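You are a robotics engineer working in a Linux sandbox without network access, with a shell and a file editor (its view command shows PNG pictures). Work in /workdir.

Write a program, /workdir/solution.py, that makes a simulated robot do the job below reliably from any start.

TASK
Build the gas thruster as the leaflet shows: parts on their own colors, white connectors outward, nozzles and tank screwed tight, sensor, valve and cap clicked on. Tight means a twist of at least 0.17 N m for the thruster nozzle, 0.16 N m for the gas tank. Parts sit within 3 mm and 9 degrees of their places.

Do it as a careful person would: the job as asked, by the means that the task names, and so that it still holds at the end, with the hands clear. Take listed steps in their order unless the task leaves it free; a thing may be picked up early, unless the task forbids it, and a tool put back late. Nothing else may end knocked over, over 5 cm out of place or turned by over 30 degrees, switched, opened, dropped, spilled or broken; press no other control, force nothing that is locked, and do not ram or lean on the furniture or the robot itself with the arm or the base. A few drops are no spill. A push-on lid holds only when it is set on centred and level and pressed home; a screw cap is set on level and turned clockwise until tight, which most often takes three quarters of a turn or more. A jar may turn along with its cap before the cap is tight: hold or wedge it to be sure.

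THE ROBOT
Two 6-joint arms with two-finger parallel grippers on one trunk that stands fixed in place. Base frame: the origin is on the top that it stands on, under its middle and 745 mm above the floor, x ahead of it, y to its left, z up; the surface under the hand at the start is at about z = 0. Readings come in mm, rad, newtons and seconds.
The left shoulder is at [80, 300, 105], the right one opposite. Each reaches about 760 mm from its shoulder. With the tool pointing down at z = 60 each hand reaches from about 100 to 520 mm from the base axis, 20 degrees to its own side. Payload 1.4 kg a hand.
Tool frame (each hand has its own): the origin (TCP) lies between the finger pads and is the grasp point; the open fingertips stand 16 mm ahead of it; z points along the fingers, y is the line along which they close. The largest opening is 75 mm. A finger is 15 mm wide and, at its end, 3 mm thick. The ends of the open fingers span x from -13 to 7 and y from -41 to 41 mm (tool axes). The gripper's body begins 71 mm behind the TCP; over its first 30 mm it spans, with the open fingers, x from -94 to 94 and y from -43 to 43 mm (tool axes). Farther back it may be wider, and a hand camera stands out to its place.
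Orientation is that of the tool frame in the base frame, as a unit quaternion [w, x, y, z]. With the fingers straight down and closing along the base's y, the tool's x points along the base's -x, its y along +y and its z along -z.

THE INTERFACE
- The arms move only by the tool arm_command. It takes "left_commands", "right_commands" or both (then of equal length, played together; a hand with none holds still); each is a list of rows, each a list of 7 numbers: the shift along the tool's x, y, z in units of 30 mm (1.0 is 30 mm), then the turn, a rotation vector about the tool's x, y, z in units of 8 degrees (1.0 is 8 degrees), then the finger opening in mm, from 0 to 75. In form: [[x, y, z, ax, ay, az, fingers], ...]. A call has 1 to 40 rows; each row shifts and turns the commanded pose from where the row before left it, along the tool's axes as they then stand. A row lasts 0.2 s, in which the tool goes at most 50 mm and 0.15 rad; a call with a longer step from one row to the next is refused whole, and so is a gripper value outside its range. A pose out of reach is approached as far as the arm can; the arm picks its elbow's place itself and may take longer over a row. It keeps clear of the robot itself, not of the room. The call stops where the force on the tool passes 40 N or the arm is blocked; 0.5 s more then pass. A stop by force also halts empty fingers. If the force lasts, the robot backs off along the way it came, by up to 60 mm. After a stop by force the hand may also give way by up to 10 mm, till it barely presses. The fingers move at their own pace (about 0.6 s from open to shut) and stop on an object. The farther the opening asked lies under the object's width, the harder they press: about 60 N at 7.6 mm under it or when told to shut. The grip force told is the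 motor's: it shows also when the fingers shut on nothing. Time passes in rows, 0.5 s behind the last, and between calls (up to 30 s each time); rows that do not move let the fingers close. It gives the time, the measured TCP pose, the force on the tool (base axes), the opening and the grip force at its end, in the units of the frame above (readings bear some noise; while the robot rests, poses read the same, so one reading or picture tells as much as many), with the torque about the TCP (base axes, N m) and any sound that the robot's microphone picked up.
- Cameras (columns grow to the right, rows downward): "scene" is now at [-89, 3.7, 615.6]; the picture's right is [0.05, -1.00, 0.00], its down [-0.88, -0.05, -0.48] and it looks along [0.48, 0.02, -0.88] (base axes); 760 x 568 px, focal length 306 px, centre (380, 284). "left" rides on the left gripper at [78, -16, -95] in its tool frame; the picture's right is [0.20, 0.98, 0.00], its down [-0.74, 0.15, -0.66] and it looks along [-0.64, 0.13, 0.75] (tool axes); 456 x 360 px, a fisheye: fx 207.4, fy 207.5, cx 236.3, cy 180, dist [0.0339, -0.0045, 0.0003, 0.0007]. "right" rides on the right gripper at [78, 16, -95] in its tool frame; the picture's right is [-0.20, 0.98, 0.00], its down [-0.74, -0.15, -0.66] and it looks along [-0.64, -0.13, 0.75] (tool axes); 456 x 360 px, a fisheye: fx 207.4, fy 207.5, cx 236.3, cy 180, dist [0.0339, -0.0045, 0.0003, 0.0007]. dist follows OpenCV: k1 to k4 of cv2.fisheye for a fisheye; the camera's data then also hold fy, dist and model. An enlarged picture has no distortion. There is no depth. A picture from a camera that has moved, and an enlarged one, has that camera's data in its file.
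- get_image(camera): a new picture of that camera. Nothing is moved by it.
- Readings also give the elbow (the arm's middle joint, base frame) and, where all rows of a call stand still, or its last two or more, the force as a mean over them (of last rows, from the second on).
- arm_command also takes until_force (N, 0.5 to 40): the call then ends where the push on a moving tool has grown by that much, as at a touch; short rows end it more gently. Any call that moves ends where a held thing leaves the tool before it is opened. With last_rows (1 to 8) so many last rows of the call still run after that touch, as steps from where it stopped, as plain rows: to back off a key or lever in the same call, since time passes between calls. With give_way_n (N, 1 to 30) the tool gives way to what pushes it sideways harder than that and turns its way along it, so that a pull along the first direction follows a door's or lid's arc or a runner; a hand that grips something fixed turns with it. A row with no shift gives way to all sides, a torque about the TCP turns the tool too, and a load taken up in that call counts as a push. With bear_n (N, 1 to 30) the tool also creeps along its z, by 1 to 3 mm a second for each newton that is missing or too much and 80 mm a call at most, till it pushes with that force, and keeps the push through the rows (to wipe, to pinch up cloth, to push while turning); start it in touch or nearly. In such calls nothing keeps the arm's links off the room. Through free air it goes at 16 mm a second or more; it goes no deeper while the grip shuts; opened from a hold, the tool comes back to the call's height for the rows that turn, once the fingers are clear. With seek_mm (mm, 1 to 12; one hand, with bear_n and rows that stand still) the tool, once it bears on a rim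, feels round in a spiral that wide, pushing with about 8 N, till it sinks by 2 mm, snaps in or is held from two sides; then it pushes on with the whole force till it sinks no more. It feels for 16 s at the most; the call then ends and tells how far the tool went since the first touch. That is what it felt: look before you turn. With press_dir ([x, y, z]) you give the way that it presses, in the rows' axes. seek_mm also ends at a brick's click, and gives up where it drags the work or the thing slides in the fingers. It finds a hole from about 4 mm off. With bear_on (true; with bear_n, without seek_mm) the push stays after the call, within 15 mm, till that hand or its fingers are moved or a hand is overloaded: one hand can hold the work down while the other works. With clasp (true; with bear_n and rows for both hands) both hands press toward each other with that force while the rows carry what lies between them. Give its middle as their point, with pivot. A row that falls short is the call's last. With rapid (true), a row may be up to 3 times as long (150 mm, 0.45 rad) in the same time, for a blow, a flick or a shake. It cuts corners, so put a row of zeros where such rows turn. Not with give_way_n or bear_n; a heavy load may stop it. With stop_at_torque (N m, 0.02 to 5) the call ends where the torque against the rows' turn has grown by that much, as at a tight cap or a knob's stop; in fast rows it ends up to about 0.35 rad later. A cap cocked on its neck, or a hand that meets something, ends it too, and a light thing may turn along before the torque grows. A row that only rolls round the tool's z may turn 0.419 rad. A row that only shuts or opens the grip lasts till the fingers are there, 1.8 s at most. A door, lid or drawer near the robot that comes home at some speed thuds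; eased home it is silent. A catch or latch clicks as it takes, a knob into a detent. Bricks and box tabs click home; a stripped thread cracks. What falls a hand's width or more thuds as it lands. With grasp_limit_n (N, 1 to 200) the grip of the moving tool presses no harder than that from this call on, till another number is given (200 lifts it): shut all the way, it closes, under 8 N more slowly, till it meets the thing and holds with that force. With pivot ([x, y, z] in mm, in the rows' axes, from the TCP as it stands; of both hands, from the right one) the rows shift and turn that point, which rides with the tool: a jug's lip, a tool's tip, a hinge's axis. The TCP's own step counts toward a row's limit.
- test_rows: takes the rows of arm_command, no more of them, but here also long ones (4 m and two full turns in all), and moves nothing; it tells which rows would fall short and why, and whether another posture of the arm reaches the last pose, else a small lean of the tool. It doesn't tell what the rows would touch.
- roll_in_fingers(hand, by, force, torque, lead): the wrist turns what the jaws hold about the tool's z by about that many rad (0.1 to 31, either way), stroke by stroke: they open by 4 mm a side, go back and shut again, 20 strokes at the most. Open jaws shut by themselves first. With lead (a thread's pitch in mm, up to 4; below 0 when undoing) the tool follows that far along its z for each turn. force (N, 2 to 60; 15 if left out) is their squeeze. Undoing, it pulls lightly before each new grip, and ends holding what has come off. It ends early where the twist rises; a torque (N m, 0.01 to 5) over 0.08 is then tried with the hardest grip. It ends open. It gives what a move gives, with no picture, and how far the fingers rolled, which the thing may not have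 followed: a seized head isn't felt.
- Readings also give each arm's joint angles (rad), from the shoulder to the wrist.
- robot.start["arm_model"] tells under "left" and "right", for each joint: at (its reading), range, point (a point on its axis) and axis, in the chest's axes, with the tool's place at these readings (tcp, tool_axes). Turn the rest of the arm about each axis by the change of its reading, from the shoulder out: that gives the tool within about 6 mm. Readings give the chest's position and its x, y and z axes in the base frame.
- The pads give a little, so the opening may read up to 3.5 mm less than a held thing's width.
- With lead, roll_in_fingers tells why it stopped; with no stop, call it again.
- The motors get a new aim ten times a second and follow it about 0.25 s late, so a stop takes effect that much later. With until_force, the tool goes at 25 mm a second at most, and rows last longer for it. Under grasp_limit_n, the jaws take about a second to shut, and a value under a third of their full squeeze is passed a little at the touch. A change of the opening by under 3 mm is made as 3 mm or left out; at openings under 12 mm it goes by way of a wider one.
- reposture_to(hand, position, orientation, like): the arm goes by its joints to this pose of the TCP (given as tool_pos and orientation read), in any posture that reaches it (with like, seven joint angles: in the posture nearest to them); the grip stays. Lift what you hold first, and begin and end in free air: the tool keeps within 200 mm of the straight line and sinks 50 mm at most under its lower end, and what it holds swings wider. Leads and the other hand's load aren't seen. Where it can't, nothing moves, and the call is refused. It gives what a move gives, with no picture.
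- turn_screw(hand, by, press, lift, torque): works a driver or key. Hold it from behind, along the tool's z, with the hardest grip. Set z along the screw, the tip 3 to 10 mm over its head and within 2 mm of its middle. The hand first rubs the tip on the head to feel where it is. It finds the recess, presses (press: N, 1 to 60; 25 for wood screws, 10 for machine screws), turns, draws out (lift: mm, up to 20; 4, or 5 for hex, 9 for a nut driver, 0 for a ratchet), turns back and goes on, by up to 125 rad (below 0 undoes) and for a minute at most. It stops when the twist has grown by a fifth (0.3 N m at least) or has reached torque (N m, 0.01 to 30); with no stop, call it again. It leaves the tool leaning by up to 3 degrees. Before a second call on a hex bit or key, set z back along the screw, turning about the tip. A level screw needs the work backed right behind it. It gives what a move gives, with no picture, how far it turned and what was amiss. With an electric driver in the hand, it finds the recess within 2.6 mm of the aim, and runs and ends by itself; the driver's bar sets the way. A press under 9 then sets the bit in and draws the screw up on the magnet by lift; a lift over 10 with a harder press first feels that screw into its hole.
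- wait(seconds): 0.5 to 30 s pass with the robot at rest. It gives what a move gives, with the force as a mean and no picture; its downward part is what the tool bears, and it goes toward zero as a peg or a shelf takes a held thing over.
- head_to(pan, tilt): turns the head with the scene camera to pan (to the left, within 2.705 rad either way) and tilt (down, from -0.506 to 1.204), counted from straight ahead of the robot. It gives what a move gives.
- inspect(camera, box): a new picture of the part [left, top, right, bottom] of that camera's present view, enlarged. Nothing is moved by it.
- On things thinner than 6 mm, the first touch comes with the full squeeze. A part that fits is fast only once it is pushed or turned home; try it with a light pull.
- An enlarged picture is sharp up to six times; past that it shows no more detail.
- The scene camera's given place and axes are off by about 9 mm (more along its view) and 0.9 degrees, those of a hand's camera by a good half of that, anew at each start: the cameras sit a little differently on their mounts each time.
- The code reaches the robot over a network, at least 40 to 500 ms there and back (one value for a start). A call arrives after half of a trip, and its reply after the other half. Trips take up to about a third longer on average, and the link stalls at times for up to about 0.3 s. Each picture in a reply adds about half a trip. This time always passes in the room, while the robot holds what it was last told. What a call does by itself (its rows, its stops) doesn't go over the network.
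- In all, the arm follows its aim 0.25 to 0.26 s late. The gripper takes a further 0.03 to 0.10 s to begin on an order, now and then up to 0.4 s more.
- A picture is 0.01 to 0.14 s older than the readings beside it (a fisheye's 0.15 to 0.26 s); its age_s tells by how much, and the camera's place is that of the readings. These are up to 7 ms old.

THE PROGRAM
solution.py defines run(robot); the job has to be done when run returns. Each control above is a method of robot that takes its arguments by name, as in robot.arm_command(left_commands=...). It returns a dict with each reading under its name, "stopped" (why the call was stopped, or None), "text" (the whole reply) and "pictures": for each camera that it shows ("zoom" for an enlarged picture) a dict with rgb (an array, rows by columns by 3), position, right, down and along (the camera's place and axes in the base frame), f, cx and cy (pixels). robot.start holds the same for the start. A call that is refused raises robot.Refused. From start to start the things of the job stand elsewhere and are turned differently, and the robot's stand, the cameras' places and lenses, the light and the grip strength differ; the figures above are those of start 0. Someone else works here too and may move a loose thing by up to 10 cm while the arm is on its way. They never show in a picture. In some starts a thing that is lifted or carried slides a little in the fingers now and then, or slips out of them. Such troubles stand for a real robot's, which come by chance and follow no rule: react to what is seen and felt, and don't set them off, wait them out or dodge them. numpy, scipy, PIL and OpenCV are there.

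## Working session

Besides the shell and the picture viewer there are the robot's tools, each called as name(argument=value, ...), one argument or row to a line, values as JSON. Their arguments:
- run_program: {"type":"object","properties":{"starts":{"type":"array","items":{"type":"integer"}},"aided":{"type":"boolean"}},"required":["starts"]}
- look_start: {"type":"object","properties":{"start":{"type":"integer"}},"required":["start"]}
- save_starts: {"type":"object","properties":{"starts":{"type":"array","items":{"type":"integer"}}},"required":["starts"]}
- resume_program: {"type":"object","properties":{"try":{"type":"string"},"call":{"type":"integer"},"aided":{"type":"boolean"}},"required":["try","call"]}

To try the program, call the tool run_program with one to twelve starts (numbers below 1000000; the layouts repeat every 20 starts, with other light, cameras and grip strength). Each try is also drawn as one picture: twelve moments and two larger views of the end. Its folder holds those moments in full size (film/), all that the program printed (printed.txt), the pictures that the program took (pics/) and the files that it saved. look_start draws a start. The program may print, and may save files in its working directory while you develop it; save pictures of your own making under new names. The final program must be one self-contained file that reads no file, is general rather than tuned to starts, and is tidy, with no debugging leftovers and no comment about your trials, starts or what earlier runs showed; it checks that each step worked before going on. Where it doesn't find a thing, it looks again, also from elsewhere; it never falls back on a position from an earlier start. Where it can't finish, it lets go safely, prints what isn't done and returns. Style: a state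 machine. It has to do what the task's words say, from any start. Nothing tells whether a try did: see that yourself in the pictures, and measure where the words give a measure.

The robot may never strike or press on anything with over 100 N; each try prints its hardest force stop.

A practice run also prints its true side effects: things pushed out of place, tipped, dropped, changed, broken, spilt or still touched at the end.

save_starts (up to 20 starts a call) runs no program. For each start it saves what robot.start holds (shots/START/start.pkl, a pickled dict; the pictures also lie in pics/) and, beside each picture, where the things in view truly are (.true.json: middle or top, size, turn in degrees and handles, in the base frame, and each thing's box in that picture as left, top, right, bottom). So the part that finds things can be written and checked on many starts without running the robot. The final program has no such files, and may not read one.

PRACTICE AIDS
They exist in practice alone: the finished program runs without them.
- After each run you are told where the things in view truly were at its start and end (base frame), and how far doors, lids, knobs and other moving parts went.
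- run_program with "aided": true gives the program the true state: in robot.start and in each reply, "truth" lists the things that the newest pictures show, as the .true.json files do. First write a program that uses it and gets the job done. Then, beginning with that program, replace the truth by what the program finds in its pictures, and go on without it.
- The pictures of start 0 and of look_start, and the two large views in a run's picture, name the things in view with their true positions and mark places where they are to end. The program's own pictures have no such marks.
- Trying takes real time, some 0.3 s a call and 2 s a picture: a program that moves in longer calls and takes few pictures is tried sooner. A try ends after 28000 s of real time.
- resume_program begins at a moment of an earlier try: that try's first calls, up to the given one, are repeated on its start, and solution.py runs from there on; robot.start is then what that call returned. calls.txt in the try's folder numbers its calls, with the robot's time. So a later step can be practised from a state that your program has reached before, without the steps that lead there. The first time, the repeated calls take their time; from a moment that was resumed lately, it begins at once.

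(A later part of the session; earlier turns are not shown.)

```bash
cd /workdir && cat > dev/unused.py <<'EOF'
import ast,re,collections
src=open('solution.py').read(); t=ast.parse(src)
defs=[]
for n in ast.walk(t):
    if isinstance(n,(ast.FunctionDef,ast.ClassDef)): defs.append(n.name)
for n in t.body:
    if isinstance(n,ast.Assign):
        for x in n.targets:
            for y in ast.walk(x):
                if isinstance(y,ast.Name): defs.append(y.id)
    if isinstance(n,(ast.Import,ast.ImportFrom)):
        for a in n.names: defs.append((a.asname or a.name).split('.')[0])
uses=collections.Counter()
for n in ast.walk(t):
    if isinstance(n,ast.Name) and isinstance(n.ctx,ast.Load): uses[n.id]+=1
    if isinstance(n,ast.Attribute) and isinstance(n.ctx,ast.Load): uses[n.attr]+=1
print('unused defs',[d for d in defs if not uses[d] and not d.startswith('__')])
st=set(n.attr for n in ast.walk(t) if isinstance(n,ast.Attribute) and isinstance(n.ctx,ast.Store))
print('unused attrs',[a for a in st if not uses[a]])
for f in ast.walk(t):
    if isinstance(f,ast.FunctionDef):
        s=set(n.id for n in ast.walk(f) if isinstance(n,ast.Name) and isinstance(n.ctx,ast.Store))|set(a.arg for a in f.args.args)
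        l=set(n.id for n in ast.walk(f) if isinstance(n,ast.Name) and isinstance(n.ctx,ast.Load))
        u=[x for x in s-l if x not in('_','self')]
        if u: print(f.name,f.lineno,u)
EOF
python3 dev/unused.py; sed -n 1,520p solution.py
```

```text
unused defs []
unused attrs []
outline 210 ['eye']
"""Builds the cold gas thruster as its leaflet shows.

The head's camera finds the leaflet, the manifold and the parts by their colours and outlines.
Each arm learns its own errors from looks at the manifold. Then, seat by seat in the leaflet's
order, a part is fetched, lined up under the hand's camera, lowered by feel, clicked on or screwed
tight, and looked at. The state machine that runs all this is Job, at the end of the file.
"""
import contextlib
import functools
import itertools
import math
from dataclasses import dataclass

import cv2
import numpy as np
from scipy.ndimage import gaussian_filter1d
from scipy.spatial import ConvexHull, cKDTree
from scipy.spatial.transform import Rotation

# ---------------------------------------------------------------- geometry
# Lengths are in mm, angles in rad. A pose is a 4 x 4 matrix in the base frame.

UP = np.array([0.0, 0.0, 1.0])


def unit(v):
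    return v / (np.linalg.norm(v, axis=-1, keepdims=True) + 1e-12)


def rotation(vector):
    return cv2.Rodrigues(np.array(vector, float))[0]


def rotation_vector(matrix):
    return Rotation.from_matrix(matrix).as_rotvec()


def pose(position=(0, 0, 0), matrix=np.eye(3)):
    result = np.eye(4)
    result[:3, :3], result[:3, 3] = matrix, position
    return result


def upright(x, y, z=0.0, yaw=0.0):
    return pose((x, y, z), rotation((0, 0, yaw)))


def inverse(frame):
    return pose(-frame[:3, :3].T @ frame[:3, 3], frame[:3, :3].T)


def carry(frame, points):
    return np.asarray(points, float) @ frame[:3, :3].T + frame[:3, 3]


def shifted(frame, shift):
    return pose(frame[:3, 3] + shift, frame[:3, :3])


def nudged(frame, twist):
    """The frame shifted by twist[:3] and turned about its own origin by twist[3:]."""
    return pose(frame[:3, 3] + twist[:3], rotation(twist[3:]) @ frame[:3, :3])


def difference(frame, reference):
    """The twist that nudges the reference onto the frame."""
    turn = rotation_vector(frame[:3, :3] @ reference[:3, :3].T)
    return np.concatenate([frame[:3, 3] - reference[:3, 3], turn])


def yaw_of(frame):
    return math.atan2(frame[1, 0], frame[0, 0])


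def wrap(angle):
    return (angle + math.pi) % math.tau - math.pi


def heading(angle):
    return np.array([math.cos(angle), math.sin(angle), 0.0])


def grid(*axes):
    return np.stack(np.meshgrid(*axes, indexing="ij"), -1).reshape(-1, len(axes))


def spread(position, degrees):
    """Standard deviations of a twist; either argument may be one value or three."""
    return np.concatenate([np.ones(3) * position, np.ones(3) * np.radians(degrees)])


# ---------------------------------------------------------------- shapes
# An edge has a contrast: the direction in RGB in which its inner side stands out.

ANY = (0.0, 0.0, 0.0)
DARK = (-0.4, -0.4, -0.4)
BRIGHT = (0.4, 0.4, 0.4)
BLUE = (-1.0, 0.0, 1.0)
GREEN = (-1.0, 1.4, -0.4)
RED = (1.0, -0.7, -0.3)
YELLOW = (0.6, 0.4, -1.0)
ORANGE = (1.0, -0.2, -0.8)
BRASS = (0.7, 0.3, -1.0)


def edge_rows(points, tangents, outward, contrast):
    """Edge samples as rows of point, tangent, outward direction and contrast."""
    columns = np.broadcast_arrays(points, tangents, outward, np.array(contrast, float))
    return np.hstack(columns).astype(float)


def ring(centre, radius, contrast, outward=None, step=1.6):
    angles = np.linspace(0, math.tau, max(8, int(math.tau * radius / step)), endpoint=False)
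    spokes = np.stack([np.cos(angles), np.sin(angles), 0 * angles], 1)
    return edge_rows(centre + radius * spokes, np.cross(UP, spokes),
                     spokes if outward is None else outward, contrast)


def stroke(start, end, outward, contrast, step=1.6):
    start, end = np.array(start, float), np.array(end, float)
    count = max(2, int(np.linalg.norm(end - start) / step))
    points = start + (np.arange(count)[:, None] + 0.5) / count * (end - start)
    return edge_rows(points, unit(end - start), np.array(outward, float), contrast)


class Lathe:
    """A round solid, from (radius, z, contrast of the flank that follows) going up."""

    def __init__(self, profile, centre=(0, 0)):
        self.centre = np.array([*centre, 0.0])
        self.profile = profile
        radii, levels = [p[0] for p in profile], [p[1] for p in profile]
        self.levels = np.linspace(levels[0] + 0.1, levels[-1] - 0.1,
                                  int((levels[-1] - levels[0]) / 1.2) + 2)
        self.radii = np.interp(self.levels, levels, radii)

    def hides(self, eye, points, margin):
        points = points - self.centre
        sight = eye - self.centre - points
        part = (self.levels - points[:, 2:]) / (sight[:, 2:] + 1e-9)
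        off = np.hypot(points[:, :1] + part * sight[:, :1], points[:, 1:2] + part * sight[:, 1:2])
        return ((part > 1e-3) & (part < 1) & (off < self.radii + margin)).any(1)

    def outline(self, eye):
        eye = eye - self.centre
        reach, bearing = math.hypot(eye[0], eye[1]) + 1e-6, math.atan2(eye[1], eye[0])
        rows = []
        for (r0, z0, contrast), (r1, z1, _) in zip(self.profile, self.profile[1:]):
            if contrast is None or z1 - z0 < 0.3:
                continue
            slope = (r1 - r0) / (z1 - z0)
            cosine = (r0 + slope * (eye[2] - z0)) / reach
            if abs(cosine) > 0.97:
                continue
            for side in (-1, 1):
                out = heading(bearing + side * math.acos(cosine))
                rows.append(stroke(self.centre + r0 * out + z0 * UP, self.centre + r1 * out + z1 * UP,
                                   out - slope * UP, contrast))
        return rows


class Block:
    """A box with rounded edges, from its low and high corner."""

    def __init__(self, low, high, contrast=None, crease=None, rounding=0.7):
        self.low, self.high = np.array(low, float), np.array(high, float)
        self.contrast, self.crease, self.rounding = contrast, crease, rounding

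    def hides(self, eye, points, margin):
        margin = margin - self.rounding / 2
        sight = eye - points + 1e-9
        first, second = (self.low - margin - points) / sight, (self.high + margin - points) / sight
        enter, leave = np.minimum(first, second).max(1), np.maximum(first, second).min(1)
        return (enter < leave) & (leave > 0) & (enter < 1)

    def outline(self, eye):
        rows, axes = [], np.eye(3)
        if self.contrast is None:
            return rows
        middle, half = (self.low + self.high) / 2, (self.high - self.low) / 2 - self.rounding
        for along, sign_a, sign_b in itertools.product(range(3), (-1, 1), (-1, 1)):
            faces = sign_a * axes[along - 1], sign_b * axes[along - 2]
            centre = middle + (faces[0] + faces[1]) * half
            seen = [face @ unit(eye - centre) > 0.02 for face in faces]
            if not any(seen) or (all(seen) and self.crease is None):
                continue
            out = unit(faces[0] + faces[1])
            if not all(seen):
                normal = unit(np.cross(axes[along], eye - centre))
                out = normal * np.sign(normal @ out)
            centre, span = centre + self.rounding * out, (half[along] - 0.5) * axes[along]
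            rows.append(stroke(centre - span, centre + span, faces[0] if all(seen) else out,
                               self.crease if all(seen) else self.contrast))
        return rows


class Hull:
    """A convex solid that only hides what lies behind it."""

    def __init__(self, corners):
        self.planes = np.unique(ConvexHull(corners).equations.round(6), axis=0)

    def hides(self, eye, points, margin):
        heights = points @ self.planes[:, :3].T + self.planes[:, 3] - margin
        rates = (eye - points) @ self.planes[:, :3].T + 1e-9
        enter = np.where(rates < 0, -heights / rates, 0).max(1)
        leave = np.where(rates > 0, -heights / rates, 1).min(1)
        return np.maximum(enter, 0) < np.minimum(leave, 1)

    def outline(self, eye):
        return []


class Balls:
    """Balls (x, y, z, radius) that only hide what lies behind them."""

    def __init__(self, balls):
        self.centres, self.radii = balls[:, :3], balls[:, 3]

    def hides(self, eye, points, margin):
        along = np.clip(unit(points - eye) @ (self.centres - eye).T, 0, np.linalg.norm(points - eye, axis=1)[:, None])
        return (np.sum((self.centres - eye) ** 2, 1) - along ** 2 < (self.radii + margin) ** 2).any(1)


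class Shape:
    """Solids, and the edges that are marked on them."""

    def __init__(self, solids, marks=()):
        self.solids, self.marks = solids, list(marks)

    def hides(self, frame, eye, points, margin):
        local = inverse(frame)
        eye, points = carry(local, eye), carry(local, points)
        return np.any([solid.hides(eye, points, margin) for solid in self.solids], 0)

    def edges(self, frame, eye, blockers=()):
        """Points, normals across the line of sight and contrasts of the edges in view."""
        local_eye = carry(inverse(frame), eye)
        rows = np.vstack(self.marks + [r for solid in self.solids for r in solid.outline(local_eye)])
        points, turn = carry(frame, rows[:, :3]), frame[:3, :3].T
        normals = unit(np.cross(rows[:, 3:6] @ turn, points - eye))
        normals *= np.sign(np.sum(normals * (rows[:, 6:9] @ turn), 1) + 1e-9)[:, None]
        hidden = self.hides(frame, eye, points, -0.3)
        for shape, place in blockers:
            hidden |= shape.hides(place, eye, points, 1.0)
        return points[~hidden], normals[~hidden], rows[~hidden, 9:]


class Group:
    """Shapes that are seen as one, each with its place in the group."""

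    def __init__(self, members):
        self.members = members

    def edges(self, frame, eye, blockers=()):
        placed = [(shape, frame @ place) for shape, place in self.members]
        edges = [shape.edges(place, eye, [*blockers, *placed[:index], *placed[index + 1:]])
                 for index, (shape, place) in enumerate(placed)]
        return [np.vstack(arrays) for arrays in zip(*edges)]


@dataclass
class Bulk:
    """Room that a thing takes up: a box whose upright edges are grown by a radius."""
    frame: np.ndarray
    half: np.ndarray
    radius: float = 0.0

    def at(self, frame):
        return Bulk(frame @ self.frame, self.half, self.radius)

    def distance(self, points):
        x, y, z = np.moveaxis(np.abs((points - self.frame[:3, 3]) @ self.frame[:3, :3]) - self.half, -1, 0)
        return corner_distance(corner_distance(x, y) - self.radius, z)


def corner_distance(first, second):
    outside = np.sqrt(np.maximum(first, 0) ** 2 + np.maximum(second, 0) ** 2)
    return outside + np.minimum(np.maximum(first, second), 0)


def box(low, high):
    low, high = np.array(low, float), np.array(high, float)
    return Bulk(pose((low + high) / 2), (high - low) / 2)


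def column(radius, low, high, centre=(0, 0)):
    return Bulk(pose((*centre, (low + high) / 2)), np.array([0, 0, (high - low) / 2]), radius)


# ---------------------------------------------------------------- the kit

PLATE_TOP = 14.0
STEMS = {"blue": [(-62, -44), (-62, 44)], "green": [(62, -44), (62, 44)]}
STUDS = {"valve": (0, 50), "sensor": (-19, -50), "cap": (19, -50)}


def manifold_shape():
    """The manifold, with its origin in the middle of its underside."""
    top = PLATE_TOP
    solids = [Block((-80, -65, 0), (80, 65, top)), Lathe([(12, top, None), (12, top + 14, None)])]
    marks = [ring((0, 0, top + 14), 6.4, DARK)]
    for colour, contrast in (("blue", BLUE), ("green", GREEN)):
        for x, y in STEMS[colour]:
            out = np.sign(x)
            solids.append(Lathe([(4.2, top, None), (4.2, top + 33, None)], (x, y)))
            fence = sorted((45.5 * out, 49.3 * out))
            solids.append(Block((fence[0], y - 12, top), (fence[1], y + 12, top + 6)))
            marks.append(stroke((x + 12 * out, y - 11, top), (x + 12 * out, y + 11, top),
                                (out, 0, 0), contrast))
            marks += [stroke((x - 9 * out, y + 12 * side, top), (x + 11 * out, y + 12 * side, top),
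                             (0, side, 0), contrast) for side in (-1, 1)]
    for name, contrast in (("valve", DARK), ("sensor", YELLOW), ("cap", RED)):
        solids.append(Lathe([(4.6, top, None), (4.6, top + 10, None)], STUDS[name]))
        marks.append(ring((*STUDS[name], top), 12, contrast))
    marks += [ring((x, 0, top + 1.3), 1.35, DARK) for x in (-70, -45, 45, 70)]
    for side in (-1, 1):
        marks.append(stroke((-77, 64.6 * side, top), (77, 64.6 * side, top), (0, side, 0), BRIGHT, 5))
        marks.append(stroke((79.6 * side, -62, top), (79.6 * side, 62, top), (side, 0, 0), BRIGHT, 5))
    return Shape(solids, marks)


COIL_BODY, COIL_CONNECTOR = ((-12, -12, 0), (12, 12, 24)), ((11, -7, 3), (21, 7, 16))  # low and high corners
CONNECTOR = Shape([Block(*COIL_BODY), Block(*COIL_CONNECTOR, ANY, ANY)])  # its edges alone, in any light


def coil_shape(colour):
    return Shape([Block(*COIL_BODY, colour, ANY), Block(*COIL_CONNECTOR, BRIGHT)],
                 [ring((0, 0, z), 4.7, DARK) for z in (0, 24)])


def plug_shape(foot, body, shoulder, top, joint=None):
    """A part that clicks on: a foot, a coloured body and a chamfer up to the top (radius, z)."""
    marks = [ring((0, 0, 0), 8.95, foot), ring((0, 0, 0), 4.8, DARK), ring((0, 0, top[1]), top[0], ANY),
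             ring((0, 0, 11), 8.95, joint, -UP) if joint else ring((0, 0, shoulder), 8.95, ANY)]
    return Shape([Lathe([(8.95, 0, foot), (8.95, 11, body), (8.95, shoulder, body), (*top, None)])], marks)


def nozzle_shape():
    return Shape([Lathe([(11.8, 0, BRASS), (11.8, 12, None), (6, 12.01, ANY), (12, 34, None)])],
                 [ring((0, 0, 0), 11.8, BRASS), ring((0, 0, 12), 11.8, ANY),
                  ring((0, 0, 34), 12, ANY), ring((0, 0, 34), 10.3, DARK)])


def filter_shape():
    return Shape([Lathe([(5, 0, None), (6, 1, ANY), (6, 35, None), (5, 36, None)])],
                 [ring((0, 0, 1), 6, ANY), ring((0, 0, 35), 6, ANY)])


def tank_shape():
    dome = [(24 * math.cos(a), 78 + 20 * math.sin(a), ANY) for a in np.radians(range(0, 90, 11))]
    return Shape([Lathe([(18.3, 0, BRASS), (18.3, 18, None), (28, 18.01, None), (28, 22, None),
                         (24, 22.01, ANY), *dome])],
                 [ring((0, 0, 0), 18.3, BRASS), ring((0, 0, 18), 28, ANY), ring((0, 0, 22), 28, ANY),
                  ring((0, 0, 62.2), 24.1, GREEN, -UP), ring((0, 0, 72), 24.1, GREEN, UP)])


def collar_shape():
    return Shape([Lathe([(27.9, 0, ORANGE), (27.9, 28, None)])],
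                 [ring((0, 0, 0), 27.9, ORANGE), ring((0, 0, 28), 27.9, ANY), ring((0, 0, 28), 24.4, ANY)])


SHEET = pose(matrix=rotation((0, math.radians(27), 0)))  # the leaflet's page leans back along x


def leaflet_shape():
    """The leaflet's stand, with its origin in the middle of the page's lower edge."""
    top = carry(SHEET, (0, 0, 297))
    marks = [stroke((0, -208, 0), (0, 208, 0), (-1, 0, 0), BRIGHT, 6)]
    marks += [stroke((0, y, 0), top + (0, y, 0), (0, y, 0), ANY, 9) for y in (-210, 210)]
    return Shape([Hull([corner + (0, y, 0) for corner in (0 * top, top, (193, 0, 0) + 0 * top) for y in (-210, 210)])],
                 marks)


@dataclass(frozen=True)
class Tint:
    """A range of hues in degrees, and the least saturation that counts."""
    hue: float
    width: float
    saturation: float


BLUE_TINT, GREEN_TINT, RED_TINT = Tint(217, 16, 0.3), Tint(137, 28, 0.25), Tint(0, 11, 0.4)
YELLOW_TINT, BRASS_TINT = Tint(50, 14, 0.33), Tint(41, 12, 0.28)
ORANGE_TINT, BRONZE_TINT = Tint(20, 9, 0.4), Tint(28, 14, 0.15)


def band(radius, low, high):
    return np.vstack([ring((0, 0, z), radius, ANY, step=radius / 3)[:, :3] for z in np.linspace(low, high, 3)])


@dataclass(eq=False)
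class Kind:
    name: str
    shape: Shape
    width: float  # between the fingers
    height: float
    tint: Tint = None
    patch: np.ndarray = None  # points of the surface that have the tint
    levels: tuple = ()  # heights at which it may be gripped; the first suits fitting it
    bulks: list = None
    round: bool = True

    def __post_init__(self):
        self.bulks = self.bulks or [column(self.width / 2, 0, self.height)]
        self.size = max(self.width, self.height)


def coil_kind(name, colour, tint):
    faces = [np.roll(point, axis) for point in itertools.product((-12, 12), (-9, 9), (-9, 9)) for axis in range(3)]
    return Kind(name, coil_shape(colour), 24, 24, tint, faces + 12 * UP, (14, 20),
                [box(*COIL_BODY), box(*COIL_CONNECTOR)], round=False)


MANIFOLD = Kind("manifold", manifold_shape(), 160, 47, round=False, bulks=[
    box((-80, -65, 0), (80, 65, PLATE_TOP)), column(12, 0, 28),
    *[box((x - 2, y - 12, 0), (x + 2, y + 12, 20)) for x in (-47.4, 47.4) for y in (-44, 44)],
    *[column(4.5, 0, 47, place) for places in STEMS.values() for place in places],
    *[column(4.5, 0, 24, place) for place in STUDS.values()]])
BLUE_COIL, GREEN_COIL = coil_kind("blue coil", BLUE, BLUE_TINT), coil_kind("green coil", GREEN, GREEN_TINT)
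NOZZLE = Kind("nozzle", nozzle_shape(), 24, 34, BRASS_TINT, band(11.8, 2, 10), (15, 30))
CAP = Kind("cap", plug_shape(RED, RED, 18, (8, 19)), 18, 19, RED_TINT, band(9, 3, 16), (15, 6))
VALVE = Kind("valve", plug_shape(BRASS, DARK, 24, (6, 28), (-0.8, -0.5, 0.3)), 18, 28,
             BRASS_TINT, band(9, 3, 8), (16, 22))
SENSOR = Kind("sensor", plug_shape(ANY, YELLOW, 30, (7, 33), YELLOW), 18, 33,
              YELLOW_TINT, band(9, 14, 28), (18, 27))
FILTER = Kind("filter", filter_shape(), 12, 36, BRONZE_TINT, band(6, 4, 32), (30,))
TANK = Kind("tank", tank_shape(), 48, 98, GREEN_TINT, band(24, 65, 70), (58,),
            [column(24, 0, 98), column(28, 0, 22)])
COLLAR = Kind("collar", collar_shape(), 56, 28, ORANGE_TINT, band(28, 4, 24), (20, 25))
KIT = {BLUE_COIL: 2, GREEN_COIL: 2, NOZZLE: 4, CAP: 1, VALVE: 1, SENSOR: 1, FILTER: 1, TANK: 1, COLLAR: 1}

LEAFLET = Kind("leaflet", leaflet_shape(), 420, 265, round=False, bulks=[
    box((-10, -220, -60), (175, 220, 308)).at(SHEET), box((200, -900, 0), (600, 900, 900))])  # and the wall behind
PRINT = [(-182, 197, 275, 291), (-143, -58, 8, 77), (75, 135, 22, 62),
         *[(y - 28, y + 28, 199, 229) for y in (153, 53, -48, -150)],
         *[(y - 26, y + 26, 110, 140) for y in (153, 53, -48)]]  # the page's dark patches: y from, to, z from, to


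def resting_poses(kind):
    """How a part may rest on the table: upright, on a side, or upside down if that differs."""
    turns = [(0, 0, 0), (0, -math.radians(94 if kind is TANK else 90), 0)]
    turns += [] if kind.round else [(math.pi / 2, 0, 0), (-math.pi / 2, 0, 0)]
    turns += [] if kind in (FILTER, TANK, COLLAR) else [(math.pi, 0, 0)]
    poses = [pose(matrix=rotation(turn)) @ pose(-kind.height / 2 * UP) for turn in turns]
    return [shifted(frame, (kind.height if abs(frame[2, 2]) > 0.7 else kind.width + 4 * (kind is TANK)) / 2 * UP)
            for frame in poses]


@dataclass(eq=False)
class Seat:
    """A part's place on the manifold. Heights are those of its foot over that place."""
    kind: Kind
    home: np.ndarray
    entry: float  # from where it is lowered
    guide: float  # where it meets its stem, stud or bore
    loose: float = 0.0  # where it rests until it is clicked or screwed on
    pitch: float = 0.0
    lean: float = 12.0  # degrees by which the hand may well be tilted there


def leaflet_steps():
    """The seats in the leaflet's order; within a step the order is free."""
    stems = [(kind, x, y) for kind, colour in ((BLUE_COIL, "blue"), (GREEN_COIL, "green")) for x, y in STEMS[colour]]
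    return [[Seat(kind, upright(x, y, PLATE_TOP, 0 if x > 0 else math.pi), 42, 33) for kind, x, y in stems],
            [Seat(NOZZLE, upright(x, y, PLATE_TOP + 24), 20, 9, loose=4, pitch=1.0) for _, x, y in stems],
            [Seat(kind, upright(*STUDS[kind.name], PLATE_TOP), 20, 10, loose=2, lean=5)
             for kind in (CAP, VALVE, SENSOR)],
            [Seat(FILTER, upright(0, 0, PLATE_TOP), 24, 14)],
            [Seat(TANK, upright(0, 0, PLATE_TOP), 45, 14, loose=6, pitch=1.5)],
            [Seat(COLLAR, upright(0, 0, PLATE_TOP + 22), 86, 58)]]


# ---------------------------------------------------------------- the hand

PADS, TIPS = 6.0, 13.0  # how far ahead of the TCP a part is held in a deep and in a shallow grasp
FINGER = [(16, -4, 2.5), (-8, -27, 7), (-52, -70, 25), (-62, -95, 26)]  # z, back edge's x, thickness
FINGER_FRONT = 7.0
FINGER_SHAPES = {side: Shape([Hull([(x, side * y, z) for z, back, thickness in pair
                                    for x in (back, FINGER_FRONT) for y in (0, thickness)])
                              for pair in zip(FINGER, FINGER[1:])]) for side in (-1, 1)}
BODY_SHAPE = Shape([Block((-95, -48, -130), (7, 48, -62))])


def hand_balls(opening, camera):
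    """Balls (x, y, z, radius) that fill the hand, in the tool's frame."""
    levels, backs, thicknesses = np.array(FINGER[::-1]).T
    balls, z = [], 14.0
    while z > -64:
        radius, back = max(2, np.interp(z, levels, thicknesses) / 2), np.interp(z, levels, backs)
        count = 2 + int((FINGER_FRONT - back - 2 * radius) / max(6, 1.4 * radius))
        balls += [(x, side * (opening / 2 + radius), z, radius) for side in (-1, 1)
                  for x in np.linspace(FINGER_FRONT - radius, back + radius, count)]
        z -= max(4, 0.9 * radius)
    balls += [(x, y, -80, 18) for x in (-78, -55, -32, -9) for y in (-30, 0, 30)]
    balls += [(x, y, -68, 5) for x in (-91, 3) for y in (-43, 0, 43)]
    balls += [(-44, 0, -115, 36), (-44, 0, -150, 36)]
    centre = carry(camera, (0, 0, -13))
    balls += [(*(part * centre + (1 - part) * np.array([-20, 0, -120])), 12) for part in (0.25, 0.5, 0.75)]
    return np.array(balls + [(*centre, 21)])


def part_balls(kind):
    """Small balls over a part's flank and ends, in its own frame."""
    radius = (kind.bulks[-1].radius or 14) - 2
    return np.array([(*(radius * heading(angle) + z * UP), 2) for angle in np.arange(8) * math.tau / 8
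                     for z in (2, kind.height / 2, kind.height - 2)])


# ---------------------------------------------------------------- vision

EDGE_NOISE = 1.5  # pixels, allowing for neighbouring samples erring alike


class Picture:
    """A picture with its camera; the frame's axes are right, down and along the view."""

    def __init__(self, data):
        self.rgb = cv2.GaussianBlur(np.asarray(data["rgb"], np.float32), (0, 0), 0.8)
        self.size = np.array(self.rgb.shape[1::-1])
```

```bash
cd /workdir && sed -n 520,1090p solution.py
```

```text
        self.size = np.array(self.rgb.shape[1::-1])
        self.lens, self.frame = Lens(data), camera_frame(data)
        self.blurs, self.masks = {}, {}

    @property
    def eye(self):
        return self.frame[:3, 3]

    def project(self, points):
        return self.lens.project(carry(inverse(self.frame), points))

    def rays(self, pixels):
        return self.lens.rays(pixels) @ self.frame[:3, :3].T

    def on_level(self, pixels, height):
        rays = self.rays(pixels)
        return self.eye + rays * (height - self.eye[2]) / np.minimum(rays[..., 2:], -1e-3)

    def shows(self, pixels, border=3):
        return np.all((pixels > border) & (pixels < self.size - border), -1)

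    def sample(self, pixels, image=None):
        places = (pixels.reshape(-1, pixels.shape[-2], 2) - 0.5).astype(np.float32)
        values = cv2.remap(self.rgb if image is None else image, places, None, cv2.INTER_LINEAR,
                           borderMode=cv2.BORDER_REPLICATE)
        return values.reshape(*pixels.shape[:-1], -1)

    def tints(self):
        """Hue, saturation and value against the colour of the surroundings."""
        ground = cv2.medianBlur(np.uint8(cv2.resize(self.rgb, None, fx=0.125, fy=0.125)), 21)
        ground = cv2.resize(cv2.blur(np.float32(ground), (5, 5)), self.size) + 4
        return cv2.cvtColor((self.rgb + 4) / ground, cv2.COLOR_RGB2HSV)

    def mask(self, tint):
        if tint not in self.masks:
            hue, saturation, _ = np.moveaxis(self.tints, -1, 0)
            near = np.abs((hue - tint.hue + 180) % 360 - 180) < tint.width
            self.masks[tint] = np.uint8(near & (saturation > tint.saturation))
        return self.masks[tint]

    def blurred(self, blur):
        if blur not in self.blurs:
            self.blurs[blur] = cv2.GaussianBlur(self.rgb, (0, 0), blur)
        return self.blurs[blur]

    def trace(self, shape, frame, blockers):
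        """A shape's edges here: points, normals, contrasts, pixels and pixels per mm of normal."""
        points, normals, contrasts = shape.edges(frame, self.eye, blockers)
        pixels = self.project(points)
        steps = (self.project(points + 0.1 * normals) - pixels) / 0.1
        keep = self.shows(pixels)
        return points[keep], normals[keep], contrasts[keep], pixels[keep], steps[keep]


class Lens:
    def __init__(self, data):
        self.focal, self.centre = data["f"], np.array([data["cx"], data["cy"]])
        self.bend = np.array(data["dist"]) if data.get("model") == "fisheye" else None

    def project(self, points):
        flat, depth = points[..., :2], points[..., 2:]
        if self.bend is None:
            return self.centre + self.focal * flat / np.maximum(depth, 1e-3)
        angle = np.arctan2(np.linalg.norm(flat, axis=-1, keepdims=True), depth)
        return self.centre + self.focal * unit(flat) * self.bent(angle)

    def bent(self, angle):
        return angle * np.polyval([*self.bend[::-1], 1], angle ** 2)

    def rays(self, pixels):
        flat = (np.asarray(pixels, float) - self.centre) / self.focal
        if self.bend is None:
            return unit(np.concatenate([flat, np.ones_like(flat[..., :1])], -1))
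        angles = np.linspace(0, 1.7, 200)
        angle = np.interp(np.linalg.norm(flat, axis=-1, keepdims=True), self.bent(angles), angles)
        return np.concatenate([unit(flat) * np.sin(angle), np.cos(angle)], -1)


def camera_frame(data):
    axes = np.array([data["right"], data["down"], data["along"]], float).T
    return pose(data["position"], Rotation.from_matrix(axes).as_matrix())


def edge_strength(slopes, levels, contrasts):
    """How well colour slopes across edges agree with their contrasts, relative to the light."""
    signed = -np.sum(slopes * contrasts, -1)
    strength = np.where(contrasts.any(-1), signed, 0.55 * np.linalg.norm(slopes, axis=-1))
    return strength / (levels + 40)


def edge_trust(strength):
    return np.clip((strength - 0.008) / 0.025, 0, 1)


def search(picture, shape, frame, radius, blockers=(), blur=2.0):
    """Slide the shape over the level it stands on, by up to radius; gives best pose and score."""
    points, _, contrasts, pixels, steps = picture.trace(shape, frame, blockers)
    if len(points) < 12:
        return frame, 0.0
    pick = np.linspace(0, len(points) - 1, min(len(points), 160)).astype(int)
    points, contrasts, across = points[pick], contrasts[pick], unit(steps[pick])
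    spacing = max(blur / np.median(np.linalg.norm(steps, axis=1)), radius / 30)
    blur = max(blur, 0.6 * spacing * np.median(np.linalg.norm(steps, axis=1)))
    ticks = np.arange(-radius, radius + spacing, spacing)
    shifts = np.array([(x, y, 0) for x in ticks for y in ticks if math.hypot(x, y) <= radius])
    image = picture.blurred(round(2 * blur) / 2)
    pixels = picture.project(points + shifts[:, None])
    outer, inner = (picture.sample(pixels + s * blur * across, image) for s in (1, -1))
    strength = edge_strength(outer - inner, (outer + inner).mean(-1) / 2, contrasts)
    scores = np.mean(np.tanh(np.maximum(strength, 0) / 0.15) * picture.shows(pixels), 1)
    return shifted(frame, shifts[np.argmax(scores)]), float(scores.max())


def find_edges(picture, pixels, across, contrasts, window):
    """For each edge sample: how many pixels off the nearest clear edge lies, and its strength."""
    offsets = np.arange(-window - 3, window + 3.1, 0.5)
    lines = pixels[:, None] + offsets[:, None] * across[:, None]
    sideways = (across[:, ::-1] * (-1.5, 1.5))[:, None]
    colours = sum(picture.sample(lines + k * sideways) for k in (-1, 0, 1)) / 3
    slopes = 2 * gaussian_filter1d(colours, 1.5, axis=1, order=1)
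    strength = edge_strength(slopes, colours.mean((1, 2))[:, None], contrasts[:, None])[:, 5:-5]
    offsets, rows = offsets[5:-5], np.arange(len(pixels))
    before, here, after = strength[:, :-2], strength[:, 1:-1], strength[:, 2:]
    peaks = np.where((here >= before) & (here > after), here, 0)
    best = np.argmax(np.sqrt(np.maximum(peaks, 0)) * np.exp(-0.8 * (offsets[1:-1] / window) ** 2), 1)
    before, here, after = before[rows, best], here[rows, best], after[rows, best]
    fine = 0.25 * (before - after) / np.minimum(before - 2 * here + after, -1e-9)
    return offsets[best + 1] + np.clip(fine, -0.5, 0.5), peaks[rows, best]


@dataclass
class Fit:
    frame: np.ndarray
    information: np.ndarray
    support: float  # the share of the edge samples that are found
    count: int  # how many those are

    @property
    def evidence(self):
        """The samples found beyond those that chance would give."""
        return self.count * (1 - 0.3 / max(self.support, 0.01))


def fit(picture, shape, frame, deviation, blockers, windows, prior=None):
    """Settle a shape's edges on those of a picture; deviation is that of the prior pose."""
    prior = frame if prior is None else prior
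    stiffness = np.diag(1 / deviation ** 2)
    for window in windows:
        points, normals, contrasts, pixels, steps = picture.trace(shape, frame, blockers)
        if len(points) == 0:
            return Fit(frame, np.zeros((6, 6)), 0.0, 0)
        offsets, strength = find_edges(picture, pixels, unit(steps), contrasts, window)
        levers = np.hstack([normals, np.cross(points - frame[:3, 3], normals)])
        gains, trust = levers * np.linalg.norm(steps, axis=1)[:, None], edge_trust(strength)
        pull, twist = stiffness @ difference(prior, frame), np.zeros(6)
        for scale in np.geomspace(window, max(0.25 * window, 0.9), 8):
            weights = trust / (1 + ((offsets - gains @ twist) / scale) ** 2) ** 2
            weighted = gains.T * weights / EDGE_NOISE ** 2
            twist = np.linalg.solve(weighted @ gains + stiffness, weighted @ offsets + pull)
        frame = nudged(frame, twist)
    agree = trust * (np.abs(offsets - gains @ twist) < 1.2)
    return Fit(frame, weighted @ gains, float(agree.mean()), int(agree.sum()))


# ---------------------------------------------------------------- kinematics

JOINTS = [0, 1, 3, 4, 5, 6]  # the readings that belong to real joints
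STRAIGHT_ELBOW = 0.3
MASSES = np.array([1.4, 1.45, 0.4, 0.9])  # kg: upper arm, forearm, wrist, hand
MASS_PLACES = np.array([[0, 0.5, 0.5, 0, 0, 0, 0], [0, 0, 0.35, 0.65, 0, 0, 0],
                        [0, 0, 0, 0, 1, 0, 0], [0, 0, 0, 0, 0, 0.7, 0.3]])  # from the joints and the TCP


class Chain:
    """An arm's joints as the robot's model gives them; all methods take stacks of postures."""

    def __init__(self, start, hand):
        model = start["arm_model"][hand]
        chest = pose(start["chest position"], np.array(start["chest axes"]).T)
        self.zero, self.range = np.array(model["at"])[JOINTS], np.array(model["range"])[JOINTS]
        self.range[2, 0] = STRAIGHT_ELBOW
        self.points = carry(chest, model["point"])[JOINTS]
        self.axes = unit(np.array(model["axis"])[JOINTS] @ chest[:3, :3].T)
        self.tool = chest @ pose(model["tcp"], Rotation.from_matrix(
            np.array(model["tool_axes"]).T).as_matrix())
        self.foot = self.points[0] * (1, 1, 0)
        self.screws = np.zeros((6, 4, 4))
        self.screws[:, :3, :3] = np.cross(np.eye(3), self.axes[:, None])
        self.screws[:, :3, 3] = np.cross(self.points, self.axes)

    def forward(self, joints):
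        """The tool's pose, and each joint's point and axis."""
        turns = (joints - self.zero)[..., None, None]
        steps = np.eye(4) + np.sin(turns) * self.screws + (1 - np.cos(turns)) * (self.screws @ self.screws)
        for index in range(1, 6):
            steps[..., index, :, :] = steps[..., index - 1, :, :] @ steps[..., index, :, :]
        points = (steps[..., :3, :3] @ self.points[..., None])[..., 0] + steps[..., :3, 3]
        axes = (steps[..., :3, :3] @ self.axes[..., None])[..., 0]
        return steps[..., 5, :, :] @ self.tool, points, axes

    def solve(self, targets, seed=None):
        """Joints for tool poses, and by how much each misses its pose."""
        wrists = (targets @ inverse(self.tool) @ [*self.points[5], 1])[:, :3] - self.foot
        joints = np.tile([0.0, 0.6, 1.4, 0.9, math.pi / 2, 0.0] if seed is None else seed, (len(targets), 1))
        joints[:, 0] = np.arctan2(wrists[:, 1], wrists[:, 0]) * self.axes[0, 2]
        live, miss = np.arange(len(targets)), np.zeros(len(targets))
        for _ in range(20):
            tools, points, axes = self.forward(joints[live])
            turn = rotation_vector(targets[live, :3, :3] @ tools[:, :3, :3].transpose(0, 2, 1))
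            error = np.hstack([targets[live, :3, 3] - tools[:, :3, 3], 200 * turn])
            gains = np.concatenate([np.cross(axes, tools[:, None, :3, 3] - points), 200 * axes], 2)
            step = np.linalg.solve(gains @ gains.transpose(0, 2, 1) + 30 * np.eye(6),
                                   gains @ error[..., None])[..., 0]
            joints[live] += step / np.maximum(1, np.abs(step).max(1, keepdims=True) / 0.5)
            joints[:, 2], joints[:, 5] = np.maximum(joints[:, 2], STRAIGHT_ELBOW), wrap(joints[:, 5])
            miss[live] = np.linalg.norm(error, axis=1)
            live = live[miss[live] > 0.05]
            if len(live) == 0:
                break
        return joints, miss

    def room(self, joints):
        """How many rad the joint is from its limit that is nearest to one."""
        return np.minimum(joints - self.range[:, 0], self.range[:, 1] - joints).min(-1)

    def loads(self, joints):
        """The torque of the arm's own weight about each joint, in N m."""
        tool, points, axes = self.forward(joints)
        centres = MASS_PLACES @ np.concatenate([points, tool[..., None, :3, 3]], -2)
        moments = np.cross(centres[..., None, :, :] - points[..., None, :], -9.81e-3 * MASSES[:, None] * UP)
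        return np.einsum("jm,...jmk,...jk->...j", np.arange(6)[:, None] <= [1, 2, 3, 5], moments, axes)


class Belief:
    """A Kalman filter over named groups of unknowns."""

    def __init__(self):
        self.slots, self.mean, self.covariance = {}, np.zeros(0), np.zeros((0, 0))

    def __getitem__(self, key):
        return self.mean[self.slots[key]]

    def deviation(self, key):
        return np.sqrt(self.covariance.diagonal()[self.slots[key]])

    def reset(self, key, mean, deviation):
        if key not in self.slots:
            self.slots[key] = len(self.mean) + np.arange(len(mean))
            self.mean = np.pad(self.mean, (0, len(mean)))
            self.covariance = np.pad(self.covariance, (0, len(mean)))
        slot = self.slots[key]
        self.mean[slot], self.covariance[slot], self.covariance[:, slot] = mean, 0, 0
        self.loosen(key, deviation)

    def loosen(self, key, deviation):
        self.covariance[self.slots[key], self.slots[key]] += np.square(deviation)

    def update(self, keys, residual, noise, gate=30.0):
        """Take in that residual(*groups) is zero but for noise; refuses what seems unlikely."""
        slot = np.concatenate([self.slots[key] for key in keys])
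        cuts = np.cumsum([len(self.slots[key]) for key in keys])[:-1]
        mean = self.mean
        for _ in range(2):
            error = residual(*np.split(mean[slot], cuts))
            gains = np.array([residual(*np.split(mean[slot] + step, cuts)) - error
                              for step in 1e-5 * np.eye(len(slot))]).T / 1e-5
            error = error + gains @ (self.mean - mean)[slot]
            link = self.covariance[:, slot] @ gains.T
            weight = np.linalg.inv(gains @ link[slot] + noise)
            mean = self.mean - link @ weight @ error
        if error @ weight @ error > gate:
            return False
        self.mean, self.covariance = mean, self.covariance - link @ weight @ link.T
        self.covariance = (self.covariance + self.covariance.T) / 2
        return True


# An arm's errors: its foot's twist, joint offsets, sag per N m, and its camera's twist.
FOOT, OFFSETS, SAG, MOUNT = slice(0, 6), slice(6, 12), slice(12, 18), slice(18, 24)
ARM_ERRORS = np.concatenate([np.zeros(12), np.radians([0, 0.05, 0.08, 0.3, 1.05, 0]), np.zeros(6)])
ARM_DEVIATION = np.concatenate([spread(3, (0.4, 1.2, 0.4)), np.radians([1.5, 0.7, 0.7, 2, 2, 2]),
                                np.radians([0.001, 0.03, 0.08, 0.15, 0.3, 0.001]), spread(5, 0.6)])


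# ---------------------------------------------------------------- the robot

DEAD_BAND = np.array([2.0, 3.5, 3.0, 3.0, 3.5, 3.5]) / 1000  # rad by which a joint trails its aim
STIFFNESS = np.array([80.0, 80.0, 80.0, 10.0, 10.0, 10.0])  # N m per rad that it lags
CORRECTION = np.array([0.7, 0.7, 0.7, 0.4, 0.4, 0.4])  # the share of an error that a nudge takes back
READING_NOISE, JOINT_NOISE = spread(0.1, 0.06), 0.0005


class Trouble(Exception):
    """A step did not go as it should."""


class Blocked(Trouble):
    """An arm did not get to where it was sent."""


class Lost(Trouble):
    """A thing is not where it was believed to be."""

    def __init__(self, thing, how="is not where it was"):
        super().__init__(f"the {thing.kind.name} {how}")
        self.thing = thing


class Rig:
    """The robot's calls, its newest readings and what is believed of its errors."""

    def __init__(self, robot):
        self.robot, self.readings, self.belief = robot, robot.start, Belief()
        self.snaps = 0  # how many have been heard
        self.head = Head(self)
        self.arms = [Arm(self, "left"), Arm(self, "right")]

    def call(self, name, **arguments):
        try:
            reply = getattr(self.robot, name)(**arguments)
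        except self.robot.Refused as refusal:
            raise Trouble(f"{name} was refused: {refusal}") from refusal
        if "left_tool_pos" in reply:
            self.readings = reply
        self.snaps += "snap" in str(reply.get("heard"))
        return reply


class Camera:
    """A camera whose true place follows from the told one and from its errors in the belief."""

    def __init__(self, rig, name):
        self.rig, self.name = rig, name
        data = rig.robot.start["pictures"][name]
        self.lens, self.limits = Lens(data), np.array(data["rgb"].shape[1::-1])

    @property
    def errors(self):
        return self.rig.belief[self]

    def develop(self, data):
        picture = Picture(data)
        picture.camera, picture.locate = self, self.locator(picture.frame)
        picture.frame = picture.locate(self.errors)
        return picture

    def whole(self):
        return self.develop(self.rig.call("get_image", camera=self.name)["pictures"][self.name])

    def zoom(self, pixel, half):
        """An enlarged picture round a pixel; half is half its height in pixels of the plain view."""
        limits = self.limits
        half = np.minimum(max(half, np.max(limits / self.aspect) / 12) * self.aspect, limits / 2)
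        pixel = np.clip(pixel, half, limits - half)
        corners = [int(round(value)) for value in (*(pixel - half), *(pixel + half))]
        return self.develop(self.rig.call("inspect", camera=self.name, box=corners)["pictures"]["zoom"])

    def look(self, point, radius):
        """An enlarged picture of a ball in the room."""
        local = carry(inverse(self.view), point)
        rim = local + radius * np.array([heading(angle) for angle in np.arange(8) * math.tau / 8])
        pixels = self.lens.project(rim)
        return self.zoom(self.lens.project(local), np.max(np.ptp(pixels, axis=0) / self.aspect) / 2)


class Head(Camera):
    aspect = np.array([4 / 3, 1])

    def __init__(self, rig):
        super().__init__(rig, "scene")
        self.told = camera_frame(rig.robot.start["pictures"]["scene"])
        rig.belief.reset(self, np.zeros(6), spread((6, 6, 10), 0.8))

    @property
    def view(self):
        return self.locator(self.told)(self.errors)

    def turn(self, pan, tilt):
        if abs(self.rig.readings["head pan, tilt"][0] - pan) > 0.05:
            self.rig.call("head_to", pan=float(pan), tilt=float(tilt))
            self.whole()

    def locator(self, told):
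        self.told = told
        return lambda errors: told @ nudged(np.eye(4), errors)


class Arm(Camera):
    """One arm with its hand and camera. Joints are as they are read; poses are the true ones."""
    aspect = np.ones(2)

    def __init__(self, rig, name):
        super().__init__(rig, name)
        self.chain = Chain(rig.robot.start, name)
        self.mount = inverse(self.told_tool) @ camera_frame(rig.robot.start["pictures"][name])
        rig.belief.reset(self, ARM_ERRORS, ARM_DEVIATION)
        self.aim, self.aim_known, self.calibrated = self.joints, False, False
        self.opening, self.load, self.grip = 75.0, None, None  # grip: the load's pose in the tool

    def reading(self, name):
        return self.rig.readings[f"{self.name}_{name}"]

    @property
    def told_tool(self):
        w, x, y, z = self.reading("orientation")
        return pose(self.reading("tool_pos"), Rotation.from_quat([x, y, z, w]).as_matrix())

    @property
    def joints(self):
        return self.refined(self.told_tool)

    def refined(self, told_tool):
        """The joint readings, made finer with a told pose of the tool."""
        rough = np.array(self.reading("joint angles"))[JOINTS]
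        tool, points, axes = self.chain.forward(rough)
        gains = np.hstack([np.cross(axes, tool[:3, 3] - points), axes]) / READING_NOISE
        error = difference(told_tool, tool) / READING_NOISE
        return rough + np.linalg.solve(gains @ gains.T + np.eye(6) / JOINT_NOISE ** 2, gains @ error)

    @property
    def tool(self):
        return self.forward(self.joints)[0]

    @property
    def view(self):
        return self.tool @ self.true_mount(self.errors)

    def true_mount(self, errors):
        return self.mount @ nudged(np.eye(4), errors[MOUNT])

    def foot_error(self, errors):
        return nudged(pose(self.chain.foot), errors[FOOT]) @ pose(-self.chain.foot)

    def locator(self, told):
        joints = self.refined(told @ inverse(self.mount))
        return lambda errors: self.forward(joints, errors)[0] @ self.true_mount(errors)

    def forward(self, joints, errors=None):
        """The tool's true pose and the joints' true points."""
        errors = self.errors if errors is None else errors
        tools, points, _ = self.chain.forward(joints + errors[OFFSETS] + errors[SAG] * self.chain.loads(joints))
        foot = self.foot_error(errors)
        return foot @ tools, carry(foot, points)

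    def solve(self, targets):
        """Joints that put the tool truly at these poses, and their room (below 0: out of reach)."""
        errors = self.errors
        joints, miss = self.chain.solve(inverse(self.foot_error(errors)) @ np.asarray(targets))
        joints = joints - errors[OFFSETS]
        joints = joints - errors[SAG] * self.chain.loads(joints)
        return joints, np.where(miss < 0.5, self.chain.room(joints), -1.0)

    def blockers(self):
        """The parts of the hand that may hide things from a camera."""
        tool, gap = self.tool, self.reading("finger_gap")
        return [(BODY_SHAPE, tool)] + [(shape, tool @ pose((0, side * gap / 2, 0)))
                                       for side, shape in FINGER_SHAPES.items()]

    def take_aim(self):
        """Command the pose that the tool has: the aim is then known, and the hand bears on nothing."""
        joints = self.joints
        try:
            self.rig.call("reposture_to", hand=self.name, position=list(self.reading("tool_pos")),
                          orientation=list(self.reading("orientation")),
                          like=list(self.reading("joint angles")))
            self.aim, self.aim_known = joints, True
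        except Trouble:
            self.aim = self.joints

    def in_rows(self, postures):
        """The postures, with more put in where a step is too long for one row."""
        tools, result = self.chain.forward(postures)[0], [postures[0]]
        for index in range(1, len(postures)):
            twist = difference(tools[index], tools[index - 1])
            count = math.ceil(max(np.linalg.norm(twist[:3]) / 46, np.linalg.norm(twist[3:]) / 0.147, 1e-3))
            result.extend(np.linspace(postures[index - 1], postures[index], count + 1)[1:])
        return np.array(result)

    def follow(self, postures, rest=0):
        """Aim at the postures, one a row, and then rest for some rows; gives the last reply."""
        if not self.aim_known:
            self.take_aim()
        postures = np.clip(np.reshape(postures, (-1, 6)), *(self.chain.range + (0.01, -0.01)).T)
        postures = self.in_rows(np.vstack([self.aim, postures]))
        postures = np.vstack([postures, np.repeat(postures[-1:], rest, 0)])
        tools = self.chain.forward(postures)[0]
        steps = [inverse(before) @ after for before, after in zip(tools, tools[1:])]
        rows = [[*(step[:3, 3] / 30).round(6).tolist(),
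                 *(np.degrees(rotation_vector(step[:3, :3])) / 8).round(6).tolist(), float(self.opening)]
                for step in steps]
        for first in range(0, len(rows), 40):
            reply = self.rig.call("arm_command", **{f"{self.name}_commands": rows[first:first + 40]})
            self.aim = postures[min(first + 40, len(rows))]
            if reply["stopped"] or "out of reach" in reply["text"]:
                self.aim, self.aim_known = self.joints, False
                break
        if self.load and (self.reading("finger_gap") < 4 or "left the tool" in str(reply["stopped"])):
            raise Lost(self.load, "has left the fingers")
        return reply

    def move(self, postures, rest=0):
        """Follow the postures where nothing should stop the arm."""
        stopped = self.follow(postures, rest)["stopped"]
        if stopped:
            raise Blocked(f"the {self.name} arm stopped: {stopped}")

    def trace(self, tools):
        """Postures that lead the tool through these poses, ahead of the joints' friction."""
        postures, room = self.solve(tools)
        if room.min() < 0:
            raise Trouble(f"the {self.name} arm cannot reach that far")
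        before = np.vstack([self.joints, self.joints, postures[:-2]])[:len(postures)]
        return postures + DEAD_BAND * np.clip((postures - before) / 0.003, -1, 1)

    def slide(self, target, step=8.0, rest=0):
        """Go straight to a pose nearby, by so many mm a row."""
        tool = self.tool
        twist = difference(target, tool)
        count = math.ceil(max(np.linalg.norm(twist[:3]) / step, np.linalg.norm(twist[3:]) / 0.08, 1e-3))
        self.move(self.trace([nudged(tool, twist * (index + 1) / count) for index in range(count)]), rest)

    @property
    def gains(self):
        """The tool's twist per rad of each joint."""
        tool, points, axes = self.chain.forward(self.joints + self.errors[OFFSETS])
        return np.hstack([np.cross(axes, tool[:3, 3] - points), axes]).T

    @property
    def lead(self):
        """The twist from where the tool is to where it is aimed."""
        return self.gains @ (self.aim - self.joints)

    def nudge(self, *twists):
        """Shift the aim by a small twist, or to each of several in turn."""
        self.move([self.aim + np.linalg.solve(self.gains, twist) for twist in twists])

    def settle(self, target, tolerance=0.8, tries=7):
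        """Correct until the tool rests within the tolerance of the target, or does not follow."""
        for _ in range(tries):
            if self.distance(target) < tolerance or np.linalg.norm(self.lead[:3]) > 14:
                break
            self.nudge(CORRECTION * np.clip(difference(target, self.tool), -spread(3, 2), spread(3, 2)))
        if np.linalg.norm(self.lead[:3]) > 14:
            self.take_aim()

    def distance(self, target):
        twist = difference(target, self.tool)
        return max(np.linalg.norm(twist[:3]), 40 * np.linalg.norm(twist[3:]))

    def yielding(self, point, force, torque=0.0):
        """By how much the aim has to lead the joints to push down (N) and turn clockwise (N m) at a point."""
        moment = np.cross(point - self.tool[:3, 3], -force * UP) / 1000 - torque * UP
        torques = self.gains.T @ np.concatenate([-force * UP / 1000, moment])
        return torques * (1 / STIFFNESS + self.errors[SAG])

    def ease_to(self, aim, rest=0):
        """Shift the aim of a blocked arm in small steps; gives the reply."""
        count = math.ceil(np.abs(aim - self.aim).max() / 0.02 + 1e-3)
        return self.follow(np.linspace(self.aim, aim, count + 1)[1:], rest)

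    def set_fingers(self, opening):
        self.opening = opening
        self.follow([], rest=2)


# ---------------------------------------------------------------- the world

CELLS = grid(np.arange(-150, 900, 15), np.arange(-960, 961, 15), [0.0])  # of the table
OWN_PLACES = [(1, 0.3), (1, 0.5), (1, 0.75), (2, 0), (2, 0.25), (2, 0.5), (2, 0.75)]  # joint, share of its link
OWN_RADII = np.array([62, 63, 45, 42, 42, 46, 40, 35, 25])  # round the arm's stand and those places
```

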